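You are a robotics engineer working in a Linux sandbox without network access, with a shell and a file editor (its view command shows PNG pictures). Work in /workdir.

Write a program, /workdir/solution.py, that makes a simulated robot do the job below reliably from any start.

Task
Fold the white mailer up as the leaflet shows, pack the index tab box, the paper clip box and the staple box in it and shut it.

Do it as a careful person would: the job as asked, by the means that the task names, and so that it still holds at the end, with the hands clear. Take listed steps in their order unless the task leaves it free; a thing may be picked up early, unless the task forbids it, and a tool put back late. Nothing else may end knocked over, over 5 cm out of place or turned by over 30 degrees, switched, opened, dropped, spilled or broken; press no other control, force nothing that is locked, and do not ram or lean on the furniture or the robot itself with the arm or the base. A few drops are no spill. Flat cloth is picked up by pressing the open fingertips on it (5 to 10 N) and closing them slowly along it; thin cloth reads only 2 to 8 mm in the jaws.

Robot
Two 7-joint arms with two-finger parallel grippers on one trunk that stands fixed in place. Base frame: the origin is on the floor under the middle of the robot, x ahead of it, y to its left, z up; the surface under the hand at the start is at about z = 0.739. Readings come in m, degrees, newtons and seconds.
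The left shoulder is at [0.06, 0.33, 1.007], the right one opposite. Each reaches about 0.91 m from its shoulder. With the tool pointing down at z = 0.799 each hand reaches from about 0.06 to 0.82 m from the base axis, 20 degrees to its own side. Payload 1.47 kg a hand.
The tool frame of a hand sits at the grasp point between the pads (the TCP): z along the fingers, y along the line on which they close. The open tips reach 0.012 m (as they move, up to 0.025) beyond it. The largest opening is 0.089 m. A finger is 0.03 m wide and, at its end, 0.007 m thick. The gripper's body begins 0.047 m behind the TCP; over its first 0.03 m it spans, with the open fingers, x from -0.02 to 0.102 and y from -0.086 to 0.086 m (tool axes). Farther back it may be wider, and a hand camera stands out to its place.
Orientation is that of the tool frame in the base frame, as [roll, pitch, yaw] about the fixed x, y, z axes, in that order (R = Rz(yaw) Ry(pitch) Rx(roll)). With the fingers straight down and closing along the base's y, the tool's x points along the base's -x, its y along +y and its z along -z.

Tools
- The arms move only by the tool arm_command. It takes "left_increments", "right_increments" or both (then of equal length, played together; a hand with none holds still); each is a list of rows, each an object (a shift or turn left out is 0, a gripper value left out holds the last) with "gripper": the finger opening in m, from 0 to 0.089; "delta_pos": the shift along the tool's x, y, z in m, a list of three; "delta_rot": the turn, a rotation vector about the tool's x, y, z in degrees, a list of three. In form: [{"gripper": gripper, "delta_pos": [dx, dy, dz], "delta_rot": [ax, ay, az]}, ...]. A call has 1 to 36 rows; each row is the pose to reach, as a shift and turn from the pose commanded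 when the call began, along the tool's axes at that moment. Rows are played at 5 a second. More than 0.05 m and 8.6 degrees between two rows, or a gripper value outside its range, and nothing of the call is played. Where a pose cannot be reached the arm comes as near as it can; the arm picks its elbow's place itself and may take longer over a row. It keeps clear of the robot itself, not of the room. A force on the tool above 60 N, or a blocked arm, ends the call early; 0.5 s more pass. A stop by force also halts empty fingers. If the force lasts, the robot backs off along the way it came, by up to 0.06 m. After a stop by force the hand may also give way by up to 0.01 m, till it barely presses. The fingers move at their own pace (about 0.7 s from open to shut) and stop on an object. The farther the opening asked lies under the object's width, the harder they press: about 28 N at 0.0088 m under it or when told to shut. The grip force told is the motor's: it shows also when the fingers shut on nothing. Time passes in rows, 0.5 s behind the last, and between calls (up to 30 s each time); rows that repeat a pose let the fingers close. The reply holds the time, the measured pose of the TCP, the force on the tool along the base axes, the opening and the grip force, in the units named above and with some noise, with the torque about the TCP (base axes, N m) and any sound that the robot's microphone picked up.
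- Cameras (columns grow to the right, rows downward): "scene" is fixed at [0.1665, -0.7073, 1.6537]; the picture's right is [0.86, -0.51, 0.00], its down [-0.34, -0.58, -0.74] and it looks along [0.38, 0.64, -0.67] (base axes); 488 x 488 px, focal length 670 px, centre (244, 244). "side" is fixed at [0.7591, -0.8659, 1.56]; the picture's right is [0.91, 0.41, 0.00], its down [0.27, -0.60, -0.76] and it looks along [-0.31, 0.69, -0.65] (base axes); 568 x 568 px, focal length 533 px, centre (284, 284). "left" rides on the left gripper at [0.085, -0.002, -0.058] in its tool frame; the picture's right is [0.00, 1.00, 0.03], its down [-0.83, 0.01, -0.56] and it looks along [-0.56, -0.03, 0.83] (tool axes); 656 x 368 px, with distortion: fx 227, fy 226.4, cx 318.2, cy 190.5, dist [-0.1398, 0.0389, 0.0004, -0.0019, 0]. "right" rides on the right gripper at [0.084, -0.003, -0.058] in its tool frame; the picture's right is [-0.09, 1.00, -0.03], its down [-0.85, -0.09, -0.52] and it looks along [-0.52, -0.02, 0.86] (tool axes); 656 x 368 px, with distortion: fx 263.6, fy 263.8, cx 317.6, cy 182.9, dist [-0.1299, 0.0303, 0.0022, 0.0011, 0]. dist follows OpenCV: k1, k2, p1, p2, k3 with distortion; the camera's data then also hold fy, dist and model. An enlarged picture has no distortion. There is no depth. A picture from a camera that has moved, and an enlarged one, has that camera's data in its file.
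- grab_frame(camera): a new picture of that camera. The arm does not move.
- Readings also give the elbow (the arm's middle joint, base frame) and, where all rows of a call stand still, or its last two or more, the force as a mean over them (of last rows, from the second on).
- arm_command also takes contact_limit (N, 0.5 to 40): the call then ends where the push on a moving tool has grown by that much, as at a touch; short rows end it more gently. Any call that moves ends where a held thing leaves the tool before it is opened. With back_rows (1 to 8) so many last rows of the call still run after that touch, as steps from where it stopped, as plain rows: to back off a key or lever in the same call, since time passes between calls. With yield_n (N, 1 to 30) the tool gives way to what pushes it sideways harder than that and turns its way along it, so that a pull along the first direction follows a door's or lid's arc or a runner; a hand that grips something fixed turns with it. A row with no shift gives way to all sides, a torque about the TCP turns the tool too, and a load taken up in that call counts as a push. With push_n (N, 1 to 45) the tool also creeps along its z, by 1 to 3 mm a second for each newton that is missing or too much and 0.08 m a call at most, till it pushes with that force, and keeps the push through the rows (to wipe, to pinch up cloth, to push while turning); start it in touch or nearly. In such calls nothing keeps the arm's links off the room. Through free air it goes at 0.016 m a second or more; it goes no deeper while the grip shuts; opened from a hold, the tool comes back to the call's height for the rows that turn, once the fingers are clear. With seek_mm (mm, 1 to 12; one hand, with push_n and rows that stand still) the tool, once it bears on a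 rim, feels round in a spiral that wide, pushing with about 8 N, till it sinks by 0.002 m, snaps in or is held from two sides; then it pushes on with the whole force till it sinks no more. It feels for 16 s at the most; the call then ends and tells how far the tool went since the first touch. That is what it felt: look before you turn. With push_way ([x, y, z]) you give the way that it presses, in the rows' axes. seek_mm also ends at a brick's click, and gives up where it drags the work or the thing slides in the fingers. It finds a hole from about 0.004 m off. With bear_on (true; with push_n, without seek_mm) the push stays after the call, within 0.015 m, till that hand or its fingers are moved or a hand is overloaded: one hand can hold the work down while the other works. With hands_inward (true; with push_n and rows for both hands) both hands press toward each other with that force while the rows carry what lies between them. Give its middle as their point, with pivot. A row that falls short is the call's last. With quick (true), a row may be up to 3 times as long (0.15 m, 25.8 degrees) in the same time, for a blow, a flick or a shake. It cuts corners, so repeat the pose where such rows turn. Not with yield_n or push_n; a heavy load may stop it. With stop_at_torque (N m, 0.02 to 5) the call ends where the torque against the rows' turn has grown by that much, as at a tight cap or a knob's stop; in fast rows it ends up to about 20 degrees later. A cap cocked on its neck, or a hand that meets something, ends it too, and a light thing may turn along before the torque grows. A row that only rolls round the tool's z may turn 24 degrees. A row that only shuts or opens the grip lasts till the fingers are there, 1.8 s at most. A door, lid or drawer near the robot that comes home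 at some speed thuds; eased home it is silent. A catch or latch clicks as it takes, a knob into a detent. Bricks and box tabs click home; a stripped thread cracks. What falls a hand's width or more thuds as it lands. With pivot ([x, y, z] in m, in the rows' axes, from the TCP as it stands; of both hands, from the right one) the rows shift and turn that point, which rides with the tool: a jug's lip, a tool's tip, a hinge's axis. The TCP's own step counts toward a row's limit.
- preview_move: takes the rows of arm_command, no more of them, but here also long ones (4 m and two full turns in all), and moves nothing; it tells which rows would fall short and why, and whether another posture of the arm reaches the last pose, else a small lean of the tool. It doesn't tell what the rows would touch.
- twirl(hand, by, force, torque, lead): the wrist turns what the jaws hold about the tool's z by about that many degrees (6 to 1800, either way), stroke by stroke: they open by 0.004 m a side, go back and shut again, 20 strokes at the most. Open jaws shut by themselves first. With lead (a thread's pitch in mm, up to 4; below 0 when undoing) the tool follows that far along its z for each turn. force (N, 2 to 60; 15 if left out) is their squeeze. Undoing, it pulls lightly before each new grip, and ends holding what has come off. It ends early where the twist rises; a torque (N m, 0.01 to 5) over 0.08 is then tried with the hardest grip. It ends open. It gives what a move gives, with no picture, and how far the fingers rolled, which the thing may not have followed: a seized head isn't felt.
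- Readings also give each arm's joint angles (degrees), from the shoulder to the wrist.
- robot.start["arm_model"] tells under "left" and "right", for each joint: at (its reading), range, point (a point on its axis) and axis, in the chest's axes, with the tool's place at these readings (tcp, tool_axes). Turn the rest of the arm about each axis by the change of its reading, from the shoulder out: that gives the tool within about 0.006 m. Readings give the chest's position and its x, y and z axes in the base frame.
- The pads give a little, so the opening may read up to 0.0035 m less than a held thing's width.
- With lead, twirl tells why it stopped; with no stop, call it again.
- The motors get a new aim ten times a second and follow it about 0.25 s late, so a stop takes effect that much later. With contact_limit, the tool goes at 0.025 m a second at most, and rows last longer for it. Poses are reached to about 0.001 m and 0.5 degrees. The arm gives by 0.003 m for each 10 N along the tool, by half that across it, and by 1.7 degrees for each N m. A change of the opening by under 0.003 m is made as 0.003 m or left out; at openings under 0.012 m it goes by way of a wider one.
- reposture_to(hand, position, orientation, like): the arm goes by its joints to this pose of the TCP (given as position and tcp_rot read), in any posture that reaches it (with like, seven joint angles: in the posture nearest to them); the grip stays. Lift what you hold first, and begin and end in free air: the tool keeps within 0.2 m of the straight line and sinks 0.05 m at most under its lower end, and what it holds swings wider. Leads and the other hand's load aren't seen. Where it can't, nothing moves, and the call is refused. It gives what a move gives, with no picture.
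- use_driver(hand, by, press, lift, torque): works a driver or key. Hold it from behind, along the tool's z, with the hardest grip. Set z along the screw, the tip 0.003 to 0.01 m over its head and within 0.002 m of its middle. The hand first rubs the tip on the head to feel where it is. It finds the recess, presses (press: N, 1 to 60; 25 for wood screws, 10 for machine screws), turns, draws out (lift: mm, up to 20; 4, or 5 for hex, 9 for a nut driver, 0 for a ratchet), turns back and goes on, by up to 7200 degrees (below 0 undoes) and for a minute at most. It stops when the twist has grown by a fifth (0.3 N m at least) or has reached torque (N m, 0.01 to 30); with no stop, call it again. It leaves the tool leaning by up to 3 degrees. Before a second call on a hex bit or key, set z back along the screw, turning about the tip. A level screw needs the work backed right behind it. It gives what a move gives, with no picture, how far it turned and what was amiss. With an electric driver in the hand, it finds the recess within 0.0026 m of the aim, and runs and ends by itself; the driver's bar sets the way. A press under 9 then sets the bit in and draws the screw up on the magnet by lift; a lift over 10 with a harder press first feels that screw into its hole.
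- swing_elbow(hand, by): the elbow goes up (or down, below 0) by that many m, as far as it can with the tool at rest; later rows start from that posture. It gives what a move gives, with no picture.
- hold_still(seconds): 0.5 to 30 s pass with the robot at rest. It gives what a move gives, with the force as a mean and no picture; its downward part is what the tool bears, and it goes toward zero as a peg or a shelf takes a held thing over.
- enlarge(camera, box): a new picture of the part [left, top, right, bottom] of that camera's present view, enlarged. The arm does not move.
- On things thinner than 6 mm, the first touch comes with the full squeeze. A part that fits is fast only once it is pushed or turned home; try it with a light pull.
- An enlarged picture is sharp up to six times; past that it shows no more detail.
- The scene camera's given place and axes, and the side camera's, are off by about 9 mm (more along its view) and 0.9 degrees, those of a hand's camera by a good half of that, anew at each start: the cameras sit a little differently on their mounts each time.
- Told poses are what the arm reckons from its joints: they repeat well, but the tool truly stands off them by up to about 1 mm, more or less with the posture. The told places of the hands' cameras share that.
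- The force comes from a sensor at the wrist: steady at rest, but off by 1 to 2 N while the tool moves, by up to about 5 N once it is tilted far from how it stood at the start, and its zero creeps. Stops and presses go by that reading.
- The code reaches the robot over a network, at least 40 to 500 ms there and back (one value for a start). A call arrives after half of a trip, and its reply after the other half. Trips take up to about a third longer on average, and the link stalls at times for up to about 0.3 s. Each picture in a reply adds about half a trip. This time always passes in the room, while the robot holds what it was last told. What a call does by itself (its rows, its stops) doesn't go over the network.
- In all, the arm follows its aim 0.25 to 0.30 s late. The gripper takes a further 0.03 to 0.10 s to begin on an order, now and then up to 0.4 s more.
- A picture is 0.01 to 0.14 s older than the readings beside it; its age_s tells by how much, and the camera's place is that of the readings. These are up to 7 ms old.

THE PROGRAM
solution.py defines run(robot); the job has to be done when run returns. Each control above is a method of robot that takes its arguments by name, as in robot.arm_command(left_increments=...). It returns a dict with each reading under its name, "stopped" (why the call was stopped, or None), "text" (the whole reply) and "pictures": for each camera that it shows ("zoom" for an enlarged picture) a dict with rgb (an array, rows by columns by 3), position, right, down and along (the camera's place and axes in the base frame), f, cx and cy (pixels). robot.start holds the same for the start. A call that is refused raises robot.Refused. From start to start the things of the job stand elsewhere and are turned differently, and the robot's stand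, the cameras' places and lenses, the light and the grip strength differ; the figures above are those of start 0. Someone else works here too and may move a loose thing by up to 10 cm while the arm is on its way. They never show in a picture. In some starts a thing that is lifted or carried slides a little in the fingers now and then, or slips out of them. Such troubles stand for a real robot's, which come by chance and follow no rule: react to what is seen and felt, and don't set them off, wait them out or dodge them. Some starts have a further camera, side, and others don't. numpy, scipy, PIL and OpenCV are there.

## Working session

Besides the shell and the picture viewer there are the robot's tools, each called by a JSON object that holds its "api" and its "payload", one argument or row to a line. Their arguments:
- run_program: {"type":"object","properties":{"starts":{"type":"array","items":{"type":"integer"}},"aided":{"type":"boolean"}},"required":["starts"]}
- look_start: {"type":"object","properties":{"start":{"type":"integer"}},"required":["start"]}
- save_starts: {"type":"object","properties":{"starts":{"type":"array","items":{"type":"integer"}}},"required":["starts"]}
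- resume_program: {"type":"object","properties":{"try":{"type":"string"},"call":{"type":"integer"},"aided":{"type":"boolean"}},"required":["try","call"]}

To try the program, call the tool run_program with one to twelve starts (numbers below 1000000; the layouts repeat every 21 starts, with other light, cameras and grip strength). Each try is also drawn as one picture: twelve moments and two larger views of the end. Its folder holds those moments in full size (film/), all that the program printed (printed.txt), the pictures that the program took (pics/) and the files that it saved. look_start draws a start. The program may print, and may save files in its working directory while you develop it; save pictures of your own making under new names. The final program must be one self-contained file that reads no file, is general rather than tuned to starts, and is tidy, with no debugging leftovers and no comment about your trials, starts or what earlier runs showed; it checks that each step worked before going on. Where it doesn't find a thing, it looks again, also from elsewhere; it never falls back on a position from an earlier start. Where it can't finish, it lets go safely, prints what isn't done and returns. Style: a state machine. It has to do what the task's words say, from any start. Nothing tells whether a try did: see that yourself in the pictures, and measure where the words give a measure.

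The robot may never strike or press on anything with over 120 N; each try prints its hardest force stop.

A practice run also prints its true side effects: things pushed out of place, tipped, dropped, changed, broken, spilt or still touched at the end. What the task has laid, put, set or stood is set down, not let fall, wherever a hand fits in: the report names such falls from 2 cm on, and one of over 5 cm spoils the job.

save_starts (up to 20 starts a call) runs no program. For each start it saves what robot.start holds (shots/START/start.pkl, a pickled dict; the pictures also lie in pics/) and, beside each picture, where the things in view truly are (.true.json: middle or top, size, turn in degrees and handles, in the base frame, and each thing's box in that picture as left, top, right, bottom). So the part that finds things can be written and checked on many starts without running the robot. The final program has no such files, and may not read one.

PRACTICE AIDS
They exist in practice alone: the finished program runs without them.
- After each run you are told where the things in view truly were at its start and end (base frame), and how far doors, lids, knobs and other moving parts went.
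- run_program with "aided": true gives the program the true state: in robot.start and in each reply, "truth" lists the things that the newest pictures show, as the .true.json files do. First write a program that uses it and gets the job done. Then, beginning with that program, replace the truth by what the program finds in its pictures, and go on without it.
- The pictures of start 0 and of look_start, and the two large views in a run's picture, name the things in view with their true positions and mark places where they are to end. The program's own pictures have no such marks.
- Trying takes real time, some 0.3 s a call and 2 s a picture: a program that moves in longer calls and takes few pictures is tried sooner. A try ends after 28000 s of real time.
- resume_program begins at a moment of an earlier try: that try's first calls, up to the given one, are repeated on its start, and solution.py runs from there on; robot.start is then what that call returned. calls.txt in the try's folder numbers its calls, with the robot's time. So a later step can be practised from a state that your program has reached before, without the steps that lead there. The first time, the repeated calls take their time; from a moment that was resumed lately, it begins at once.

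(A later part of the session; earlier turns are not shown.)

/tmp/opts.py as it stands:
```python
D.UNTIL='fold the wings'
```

```bash
cd /workdir; cat dev/build.sh dev/mk.sh dev/wrap.py
```

```text
#!/bin/bash
# dev/build.sh [extra files]: concatenate the sources into solution.py (and dev/sol.py for offline tests)
cd /workdir; cat src/[a-z]_*.py > dev/sol.py; cat dev/sol.py "$@" > solution.py; python3 -m py_compile solution.py
#!/bin/bash
# dev build: dev/mk.sh "D.CHEAT=True; ..."
echo "$1" > /tmp/opts.py; /workdir/dev/build.sh /workdir/dev/wrap.py /tmp/opts.py


# ================= DEV WRAPPER (never in the final program)
import pickle, traceback, time, glob, sys
class D: un=[]; T={}; was={}; n=0; f=None; seen=[]; t=0; looks=[]; state=''; scene=None; CHEAT=False; FINE=(); RESUME=None; UNTIL=None; ONCE=False
def log(*a): print(*a,file=D.f,flush=True)
def fmt(v,k=1): return ' '.join('%.*f'%(k,x) for x in v)
TN={'front wall':'front','back wall':'back','lid':'lid','tuck flap':'tuck'}
for _s,_k in((1,'right '),(-1,'left ')): TN.update({_k+a:(b,_s) for a,b in(('front ear','front ear'),('back ear','back ear'),('outer wall','outer'),('wall top','rim'),('inner wall','inner'),('lid wing','wing'))})
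def short(k): return k if isinstance(k,str) else ''.join(w[0] for w in k[0].split())+'+-'[k[1]<0]
def true_state():
    t=D.T.get('white mailer')
    if not t: return {}
    return dict(x=t['centre'][0],y=t['centre'][1],yaw=t['yaw'],**{}) | {TN[k]:v['now'] for k,v in D.T.items() if k in TN}
class Spy:
    def __init__(s,r): s.r=r; s.start=r.start; s.Refused=r.Refused; s.note(r.start)
    def note(s,r):
        D.t=r.get('time',D.t); D.seen=[]
        for t in r.get('truth',[]): k=t['name'].replace('white mailer ',''); D.T[k]=t; D.seen.append(k)
    def __getattr__(s,name):
        def call(**kw):
            try: r=getattr(s.r,name)(**kw)
            except s.Refused as e: log('  REFUSED',name,str(e)[:150]); raise
            D.n+=1; s.note(r)
            if name=='grab_frame': return r
            fr=[f for f in traceback.extract_stack() if f.name not in('call','command','play','go','fly','take')][-1]
            msg='#%d t=%.0f %s'%(D.n,D.t,fr.name); m=D.scene and D.scene.mailer
            for h in('left','right'):
                if h+'_increments' in kw or kw.get('hand')==h:
                    R=Rotation.from_euler('xyz',r[h+'_tcp_rot'],degrees=True).as_matrix(); tip=np.array(r[h+'_position'])+(D.scene.hands[1 if h=='left' else -1].errors[6:] if D.scene else 0)+R[:,2]*tip_length(r[h+'_opening']); F=np.array(r[h+'_ft_force'])
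                    msg+=' %s(%s) F(%s)'%(h[0].upper(),fmt((m.to_own(tip) if m else tip)*1000),fmt(F@m.axes if m else F,0))+(' o%.1f'%(r[h+'_opening']*1000)+('/%.0f'%r[h+'_grasp_force'] if r[h+'_grasp_force']>.5 else '') if r[h+'_opening']>.0004 else '')
            ex=' '.join(l for l in r['text'].split('\n') if not l.startswith(('left_','right_','chest','time','left joints','right joints','stops so far')))
            for u,v in(('the force on the tool changed by as much as was asked','TOUCH'),("; the commanded pose now lies on the row's line, as far along as the tool got",''),('hand out of reach, approached as far as the arm can','SHORT'),(' (1 is at the shoulder)',''),('; the commanded pose is now the measured one','')): ex=ex.replace(u,v)
            ch=[]
            for k,v in true_state().items():
                if abs(v-D.was.get(k,0))>(.0015 if k in('x','y') else 1.5): D.was[k]=v; ch.append('%s=%.0f'%(short(k),v*1000 if k in('x','y') else v))
            for k in BOX_SIZES:
                if k in D.T and norm(np.subtract(D.T[k]['centre'],D.was.get(k,0)))>.0015: D.was[k]=D.T[k]['centre']; ch.append('%s(%s y%d t%d)'%(k[:3],fmt(np.array(D.was[k])*1000,0),D.T[k]['yaw'],D.T[k]['tilt']))
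            if fr.name in D.FINE: ch=['%s=%.1f'%(short(TN[k]),D.T[k]['now']) for k in D.seen if k in TN and short(TN[k])[0] not in 'wlt']
            log(msg,ex[:160],'|',*ch)
            return r
        return call
def _wrap():
    look,locate,check,locate_box=Hands.look,Scene.locate,Scene.check,Scene.locate_box
    def look2(s,*sides):
        V=look(s,*sides); m=D.scene.mailer
        D.looks.append(dict(n=D.n,state=D.state,views=[(v.picture,v.errors.copy(),[tuple(h) for h in v.hands]) for v in V],prior=m and dict(m.state),true=true_state(),T=dict(D.T),fresh=[TN[k] for k in D.seen if k in TN],unsure=D.un,locked=m and set(m.locked),boxes={k:dict(b.state) for k,b in D.scene.boxes.items()}))
        return V
    def diff(s):
        t=true_state(); m=s.mailer
        if not t: return fmt([m['x']*1000,m['y']*1000,m['yaw']])+' '+' '.join('%s=%.0f'%(short(k),m[k]) for k in PANELS if abs(m[k]-D.was.get(k,0))>3 and not D.was.update({k:m[k]}))
        return 'err(%s) '%fmt([(m['x']-t['x'])*1000,(m['y']-t['y'])*1000,wrap(m['yaw']-t['yaw'])])+' '.join('%s=%.0f/%.0f'%(short(k),m[k],t[k]) for k in PANELS if k in t and abs(m[k]-t[k])>4)
    def cheat(s):
        t=true_state(); m=s.mailer
        if D.CHEAT: m.state.update({k:v for k,v in t.items() if abs(wrap(m[k]-v))>(.003 if k in('x','y') else 2 if k=='yaw' else 8)})
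    def locate2(s,*a,**k):
        D.un=list(a[0]) if a else []
        try: r=locate(s,*a,**k)
        except Failure:
            log('  LOOK%d FAILED'%(len(D.looks)-1))
            if not D.CHEAT: raise
            r=0
        log('  look%d %.2f'%(len(D.looks)-1,agreement(s.mailer,s.views)),diff(s)); cheat(s); return r
    def check2(s,folds,*a,**k):
        try: check(s,folds,*a,**k)
        except Failure as e:
            log('  CHECK FAILED',e)
            if not D.CHEAT: raise
        log('  check',*['%s=%.0f/%.0f'%(short(k),s.mailer[k],true_state().get(k,0)) for k in folds]); cheat(s)
        if D.CHEAT and any(not v[1]-5<=s.mailer[k]<=v[2]+5 for k,v in folds.items()): raise Failure('truly out of range')
    def box2(s,name,views):
        r=locate_box(s,name,views); b=s.boxes[name]; t=D.T.get(name)
        log('  box%d'%(len(D.looks)-1),name[:5],r,'%.2f'%sureness(b,views,s.mailer),fmt(b.origin*1000,0),t and 'err(%s) %.1f size %s'%(fmt((b.origin-t['centre'])[:2]*1000),wrap(2*(b['yaw']-t['yaw']))/2,fmt((b.size-t['size'])*1000))); return r
    Hands.look,Scene.locate,Scene.check,Scene.locate_box=look2,locate2,check2,box2
    def spy(name,action):
        def act(scene,hands):
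            D.scene=scene; D.state=name
            if D.RESUME:
                if name!=D.RESUME[1]: return
                S=pickle.load(open('/workdir/runs/%s/state_%s.pkl'%(D.RESUME[0],name),'rb')); D.RESUME=None; D.n=S['n']
                scene.mailer=Mailer(0,0,0,0).altered(S['mailer']); scene.mailer.locked=S.get('locked',{'base'}); scene.boxes={k:SmallBox(k,0,0,0,0).altered(v) for k,v in S['boxes'].items()}; scene.packed=[scene.boxes[k] for k in S['packed']]
                scene.plan=Plan(scene.mailer['z'],0.005); scene.margin=S['margin']
                for side,(mount,aim,on) in S['arms'].items(): hands[side].errors[:len(mount)]=mount; hands[side].aim=Pose(*aim); hands[side].bearing_on=on
            log('==',name,'call',D.n,'t=%.0f'%D.t,*([fmt(a.errors*np.repeat([1e3,1,1e3],3))+' |' for a in hands.arms.values()] if name in('calibrate','lift the front wall') else []))
            if scene.mailer and not glob.glob('state_%s.pkl'%name): pickle.dump(dict(n=D.n,mailer=scene.mailer.state,locked=scene.mailer.locked,boxes={k:b.state for k,b in scene.boxes.items()},packed=[b.name for b in scene.packed],margin=scene.margin,arms={s:(hands[s].errors,tuple(hands[s].aim),hands[s].bearing_on) for s in SIDES}),open('state_%s.pkl'%name,'wb'))
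            if name==D.UNTIL: raise KeyboardInterrupt
            try: return action(scene,hands)
            except Failure as e:
                log('!! FAILURE',name,':',e)
                if D.ONCE: raise KeyboardInterrupt
                raise
        return act
    for k,v in STATES.items(): STATES[k]=v._replace(action=spy(k,v.action))
_run=run
def run(robot):
    D.f=open('log.txt','w'); _wrap(); t0=time.time()
    try: _run(Spy(robot)); log('== END')
    except KeyboardInterrupt: pass
    except Failure: pass
    except Exception: log('!! CRASH',traceback.format_exc()[-900:])
    finally:
        log('== time %.0f real %.0f cpu %.0f'%(D.t,time.time()-t0,time.process_time()))
        for L in D.looks: L['views']=[({**p,'rgb':cv2.imencode('.png',p['rgb'])[1]},m,h) for p,m,h in L['views']]
        pickle.dump(D.looks,open('looks.pkl','wb'))
```

```bash
cd /workdir && ls runs | grep -E '^11[12]' ; ls runs/111_start307 | head -20; head -5 runs/111_start307/calls.txt; grep -n -i crack runs/111_start307/*.txt | head; cat runs/111_start307/printed.txt; cat dev/gr.py
```

```text
111_start20
111_start300
111_start301
111_start302
111_start303
111_start304
111_start305
111_start306
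111_start307
111_start308
112_start304
112_start307
calls.txt
film
film.png
pics
printed.txt
solution.py
1 4.0 s reposture_to
2 5.0 s arm_command
3 9.0 s reposture_to
4 10.4 s arm_command
5 10.4 s grab_frame
The mailer is folded, packed and shut.
import re,sys,glob
for r in sys.argv[1:]:
  for d in sorted(glob.glob('/workdir/runs/%s*'%r)):
    cur=[];name=''
    for l in open(d+'/log.txt'):
        m=re.match(r'\s+box\d+ (\w+).*size (\S+ \S+)',l)
        if m and not cur: name=m.group(1)+' '+m.group(2).split()[1]
        m=re.match(r'#\d+ t=\d+ (pick_up|park|pack|lower_into_tray|set_down) .* o(\S+)',l)
        if m:
            t=m.group(2)+('!' if 'left the' in l else '')+('CRACK' if 'crack' in l else '')
            if m.group(1)=='pick_up': cur.append(t)
            elif cur: cur.append('>'+t)
        elif cur and (l.startswith(('!!','==')) or 'box' in l[:6]):
            if len(cur)>3:
                i=next((k for k,c in enumerate(cur) if '/' in c),len(cur)); print(d[-8:],name,' '.join(cur[max(i-1,2):][:11]))
            cur=[]
```

```bash
cd /workdir && cat src/a_base.py src/i_run.py
```

```text
"""Fold the white mailer up, pack the three small boxes in it and shut it.

Lengths are in metres, angles in degrees, forces in newtons. The mailer frame has its origin on
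the desk under the middle of the base panel, y towards the lid and z up. The work is done with
the lid towards the robot, so that the left hand serves side +1 (+x) and the right hand side -1.
"""
import re
from collections import Counter, namedtuple
from contextlib import suppress
from copy import copy
from functools import partial
from itertools import product, takewhile

import cv2
import numpy as np
from scipy.ndimage import binary_fill_holes
from scipy.spatial import ConvexHull
from scipy.spatial.transform import Rotation

X, Y, UP = np.eye(3)
SIDES = (1, -1)
Pose = namedtuple('Pose', 'p R g')      # place and axes of the TCP, finger opening


class Failure(Exception):
    """A step did not work."""


# ---------------------------------------------------------------- geometry

def sin(a):
    return np.sin(np.radians(a))


def cos(a):
    return np.cos(np.radians(a))


def bearing(v):
    return np.degrees(np.arctan2(v[1], v[0]))


def wrap(a):
    return (a + 180) % 360 - 180


def norm(v):
    return np.linalg.norm(v, axis=-1)


def unit(v):
    return np.asarray(v, float) / norm(v)[..., None]


def rot(axis, a):
    x, y, z = axis
    K = np.array([[0, -z, y], [z, 0, -x], [-y, x, 0]])
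    return np.eye(3) + sin(a) * K + (1 - cos(a)) * K @ K


def from_rotvec(v):
    return Rotation.from_rotvec(v, degrees=True).as_matrix()


def to_rotvec(R):
    return Rotation.from_matrix(R).as_rotvec(degrees=True)


def hand_axes(camera, lean=0, towards=0):
    """Fingers down, camera at one bearing, the wrist leaning towards another."""
    return rot([-sin(towards), cos(towards), 0], lean) @ rot(UP, camera) @ np.diag([1., -1, -1])


def mirror(side, R):
    """Tool axes that are given for side +1, for either side."""
    return R if side > 0 else np.diag([-1., 1, 1]) @ R @ np.diag([1., -1, 1])


# ---------------------------------------------------------------- the robot

FINGER = np.array([0.0155, 0.0055])     # half width and thickness of a fingertip
WIDEST = 0.089


def tip_length(g):
    """How far the fingertips stand beyond the TCP at this opening."""
    return np.sqrt(0.055 ** 2 - (g / 2 - 0.009) ** 2) - 0.03


def hand_blocks(g):
    """Low and high corners of boxes, in the tool frame, that cover a hand."""
    tip, half = tip_length(g), g / 2
    blocks = [((-0.024, -0.05, -0.08), (0.024, 0.05, -0.045)), ((-0.056, -0.052, -0.3), (0.042, 0.052, -0.077))]
    for side in SIDES:
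        for x, y0, y1, z0, z1 in ((0.018, half - 0.002, half + 0.014, tip - 0.04, tip + 0.002),
                                  (0.018, half - 0.008, half + 0.026, tip - 0.062, tip - 0.036),
                                  (0.018, 0, 0.054 + 0.38 * g, -0.08, tip - 0.056)):
            y0, y1 = sorted((side * y0, side * y1))
            blocks.append(((-x, y0, z0), (x, y1, z1)))
    return np.array(blocks)


class Arm:
    """An arm's model, its latest readings and the pose that it was last told."""
    STIFFNESS = np.array([1800, 1500, 900, 900, 1000, 900, 800.])

    def __init__(self, name, start):
        self.name = name
        self.model = start['arm_model'][name]
        self.chest = np.array(start['chest position'])
        self.shoulder = self.chest + self.model['point'][0]
        self.errors = np.zeros(9)       # the camera's shift and turn on its mount, and the arm's shift
        self.bearing_on = False
        self.read(start)
        self.aim = self.pose._replace(g=min(max(self.pose.g, 0), WIDEST))
        self.trust = 1

    def read(self, reply):
        R = Rotation.from_euler('xyz', reply[self.name + '_tcp_rot'], degrees=True).as_matrix()
        self.pose = Pose(reply[self.name + '_position'] + self.errors[6:], R, reply[self.name + '_opening'])
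        self.force = np.array(reply[self.name + '_ft_force'])
        self.squeeze = reply[self.name + '_grasp_force']
        self.joints = reply[self.name + '_joint angles']

    def forget_aim(self):
        self.aim = self.pose._replace(g=self.aim.g)
        self.trust = 0

    def settle(self):
        """In free air the measured pose scatters about the commanded one."""
        self.trust = 1 if norm(self.pose.p - self.aim.p) > 0.003 else min(self.trust + 1, 4)
        turn = from_rotvec(to_rotvec(self.pose.R @ self.aim.R.T) / self.trust)
        self.aim = Pose(self.aim.p + (self.pose.p - self.aim.p) / self.trust, turn @ self.aim.R, self.aim.g)

    def pinches(self):
        return self.aim.g == 0 and self.pose.g > 0.001

    def tip(self):
        return self.pose.p + self.pose.R[:, 2] * tip_length(self.pose.g)

    def shifted(self, by, g=None):
        return Pose(self.aim.p + by, self.aim.R, self.aim.g if g is None else g)

    def forward(self, joints):
        """The tool's place, its axes and the Jacobian."""
        R, t, points, axes = np.eye(3), self.chest, [], []
        for point, axis, at, q in zip(self.model['point'], unit(self.model['axis']), self.model['at'], joints):
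            points.append(R @ point + t)
            axes.append(R @ axis)
            turn = rot(axis, q - at)
            R, t = R @ turn, t + R @ (point - turn @ point)
        p = R @ self.model['tcp'] + t
        return p, R @ np.transpose(self.model['tool_axes']), np.c_[np.cross(axes, p - points), axes].T

    def posture(self, pose):
        """Joint angles for a pose, with the elbow straight up."""
        way = bearing(pose.p - 0.25 * pose.R[:, 2] - self.shoulder)
        q = np.array([way * self.model['axis'][0][2], 15, 0, 110, 0, 60, 0])
        for _ in range(80):
            p, R, J = self.forward(q)
            J[:, 2] = 0
            miss = np.r_[pose.p - p, np.radians(to_rotvec(pose.R @ R.T))]
            step = np.degrees(J.T @ np.linalg.solve(J @ J.T + 1e-4 * np.eye(6), miss))
            q += step / max(1, abs(step).max() / 17)
        return wrap(q)

    def strain(self, pose):
        """Distance from shoulder to wrist, and the wrist's roll, that a pose calls for."""
        x, y, z = (pose.p - 0.247 * pose.R[:, 2] - self.shoulder) @ pose.R
        return np.hypot(np.hypot(x, y) - 0.076, z), abs(bearing((x, y)))

    def reaches(self, pose):
        stretch, roll = self.strain(pose)
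        return 0.13 < stretch < 0.642 and roll < 150

    def drawn_in(self, pose):
        """The pose, moved towards the shoulder at its height till it is well within reach."""
        while self.strain(pose)[0] > 0.61:
            pose = pose._replace(p=pose.p + 0.01 * unit((self.shoulder - pose.p) * (1, 1, 0)))
        return pose

    def give(self, force):
        """The shift of the aim that makes the tool press with this force."""
        J = self.forward(self.joints)[2][:3]
        return (J / self.STIFFNESS) @ J.T @ force + 0.00026 * np.asarray(force)

    def lean_and_roll(self, pose):
        """Tool axes as a lean and a bearing that never winds the camera past the shoulder."""
        axis = np.cross(-UP, pose.R[:, 2])
        lean = axis / max(norm(axis), 1e-9) * bearing((-pose.R[2, 2], norm(axis)))
        outwards = bearing(pose.p - 0.2 * pose.R[:, 2] - self.shoulder)
        return np.r_[lean[:2], outwards + wrap(bearing(from_rotvec(-lean) @ pose.R[:, 0]) - outwards)]

    def leg(self, a, b, count):
        """So many poses on the way from a to b."""
        u, v = self.lean_and_roll(a), self.lean_and_roll(b)
        poses = []
        for t in np.arange(1, count + 1) / count:
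            w = u + (v - u) * t
            poses.append(Pose(a.p + (b.p - a.p) * t, from_rotvec([w[0], w[1], 0]) @ hand_axes(w[2]), b.g))
        return poses

    def rows_for(self, a, b, step):
        count = int(norm(b.p - a.p) / step) + 1
        while True:
            poses = [a] + self.leg(a, b, count)
            turn = max(norm(to_rotvec(p.R.T @ q.R)) for p, q in zip(poses, poses[1:]))
            if turn < 8.3:
                return count
            count = max(count + 1, int(count * turn / 8.3))


class Hands:
    """Moves both arms through poses in the base frame."""

    def __init__(self, robot):
        self.robot = robot
        self.arms = {1: Arm('left', robot.start), -1: Arm('right', robot.start)}
        self.heard = ''

    def __getitem__(self, side):
        return self.arms[side]

    def take(self, reply):
        for arm in self.arms.values():
            arm.read(reply)
        self.heard += reply['text'].partition('heard')[2].partition('\n')[0]
        return reply

    def play(self, ways, step=0.03, carrying=False, **limits):
        """Go through the poses of each side's way, in time with each other. True after a touch."""
        length = max(len(way) for way in ways.values())
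        ways = {self[side]: list(way) + [way[-1]] * (length - len(way)) for side, way in ways.items()}
        while any(ways.values()):
            rows = {arm: [arm.aim] for arm in ways}
            for goals in zip(*ways.values()):
                count = max(arm.rows_for(rows[arm][-1], goal, step) for arm, goal in zip(ways, goals))
                for arm, goal in zip(ways, goals):
                    rows[arm] += arm.leg(rows[arm][-1], goal, count)
            idle = {arm: arm.aim for arm in self.arms.values() if arm not in rows}
            reply = self.command({arm: way[1:37] for arm, way in rows.items()}, limits)
            if carrying and any(arm.squeeze < 0.5 for arm in rows):
                raise Failure('the box has slipped out of the fingers')
            done = 37
            if reply['stopped']:
                if 'left the tool' in reply['text']:
                    done = int(reply['text'].split('stopped in row ')[1].split()[0].strip(':'))
                    for arm, aim in idle.items():       # a stop takes the load off the other hand, too
                        if norm(aim.p - arm.aim.p) > 0.004:
                            self.command({arm: arm.leg(arm.aim, aim, 4)[:3]}, {})
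                elif 'contact_limit' in limits:
                    return True
                else:
                    raise Failure('an arm was stopped: %s' % reply['stopped'])
            ways = {arm: way[done:] for arm, way in rows.items()}
        return False

    def command(self, rows, limits):
        increments = {}
        for arm, poses in rows.items():
            p0, R0, _ = arm.aim
            increments[arm.name + '_increments'] = [
                dict(delta_pos=((p - p0) @ R0).tolist(), delta_rot=to_rotvec(R0.T @ R).tolist(),
                     gripper=float(np.clip(g, 0, WIDEST))) for p, R, g in poses]
        reply = self.take(self.robot.arm_command(**increments, **limits))
        for arm, poses in rows.items():
            arm.aim, arm.bearing_on = poses[-1], 'bear_on' in limits
            if 'push_n' in limits or re.search('now the measured|out of reach', reply['text']):
                arm.forget_aim()
        for arm in self.arms.values():
            if reply['stopped'] and not arm.bearing_on:
                arm.forget_aim()
        return reply

    def go(self, side, *poses, **options):
        return self.play({side: poses}, **options)

    def fly(self, ways):
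        """A quick move that ends in free air."""
        self.play(ways, step=0.045)
        if any(norm(self[side].pose.p - self[side].aim.p) > 0.0025 for side in ways):
            self.play({side: [self[side].aim] for side in ways})
        for side in ways:
            self[side].settle()

    def unwind(self, side, pose):
        """Go to a pose high above the desk and take the plain posture there."""
        arm = self[side]
        try:
            self.take(self.robot.reposture_to(
                hand=arm.name, position=(pose.p - arm.errors[6:]).tolist(), like=arm.posture(pose).tolist(),
                orientation=Rotation.from_matrix(pose.R).as_euler('xyz', degrees=True).tolist()))
            arm.forget_aim()
        except self.robot.Refused:
            pass
        self.fly({side: [pose]})

    def wait(self, seconds):
        self.take(self.robot.hold_still(seconds=seconds))

    def bear_down(self, side, force):
        """Press down from where the hand is, and go on pressing."""
        arm = self[side]
        way = unit(arm.give(-UP)) @ arm.aim.R
        self.go(side, *[arm.aim] * 6, push_n=force, push_way=way.tolist(), bear_on=True)

    def lift_off(self, side, height=0.03):
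        """Take the load off the hand without dragging, then raise it."""
        arm = self[side]
        unload = arm.give(arm.force)
        self.go(side, arm.shifted(unload), arm.shifted(unload + UP * height))
        arm.settle()

    def let_go(self):
        """Free both hands and draw them back, last the one that pins the mailer down."""
        for side, arm in sorted(self.arms.items(), key=lambda item: item[1].force[2]):
            unload, g = arm.give(arm.force), min(arm.pose.g + 0.025, WIDEST) if arm.pose.g > 0.002 else 0
            with suppress(Failure, self.robot.Refused):
                self.go(side, *[arm.shifted(unload)] * 3, *[arm.shifted(unload, g)] * 3,
                        arm.shifted(unload + 0.03 * UP - 0.07 * arm.aim.R[:, 2], g), step=0.012)
                arm.settle()

    def look(self, *sides):
        views = []
        for side in sides:
            name = self[side].name
            picture = self.robot.grab_frame(camera=name)['pictures'][name]
            views.append(View(picture, self[side].errors, [arm.pose for arm in self.arms.values()]))
        return views


# ---------------------------------------------------------------- the state machine

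ATTEMPTS = 6
State = namedtuple('State', 'action then after_failure', defaults=[None])
STATES = {
    'find the things': State(lambda scene, hands: scene.survey(), 'make room'),
    'make room': State(make_room, 'place the blank', 'find the things'),
    'place the blank': State(place_blank, 'calibrate', 'find the things'),
    'calibrate': State(calibrate, 'lift the front wall', 'find the things'),
    'lift the front wall': State(lift_front, 'lift the back wall', 'place the blank'),
    'lift the back wall': State(lift_back, 'fold the back wall'),
    'fold the back wall': State(fold_back, 'fold the front wall', 'lift the back wall'),
    'fold the front wall': State(fold_front, 'fold the first ears'),
    'fold the first ears': State(partial(fold_ears, side=-1), 'fold the other ears'),
    'fold the other ears': State(partial(fold_ears, side=1), 'lock the first side'),
    'lock the first side': State(fold_first_side, 'lock the other side'),
    'lock the other side': State(fold_second_side, 'place the tray'),
    'place the tray': State(place_tray, 'pack the index tab box'),
    'pack the index tab box': State(partial(pack, name='index tab box'), 'pack the paper clip box'),
    'pack the paper clip box': State(partial(pack, name='paper clip box'), 'pack the staple box'),
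    'pack the staple box': State(partial(pack, name='staple box'), 'fold the wings'),
    'fold the wings': State(fold_wings, 'fold the tuck flap'),
    'fold the tuck flap': State(fold_tuck, 'tuck the flap in', 'fold the wings'),
    'tuck the flap in': State(tuck_in, 'press the lid home', 'fold the wings'),
    'press the lid home': State(press_lid, None, 'fold the tuck flap'),
}


def run(robot):
    hands = Hands(robot)
    scene = Scene(hands)
    state, failures, upset = 'find the things', Counter(), False
    while state:
        try:
            if upset and state != 'find the things':
                scene.find_again()
            STATES[state].action(scene, hands)
            state, upset = STATES[state].then, False
        except (Failure, robot.Refused) as trouble:
            print('Could not %s: %s.' % (state, trouble))
            hands.let_go()
            failures[state] += 1
            if failures[state] == ATTEMPTS:
                print('Not done: %s.' % ', '.join(list(STATES)[list(STATES).index(state):]))
                return
            state, upset = STATES[state].after_failure or state, True
    print('The mailer is folded, packed and shut.')
```

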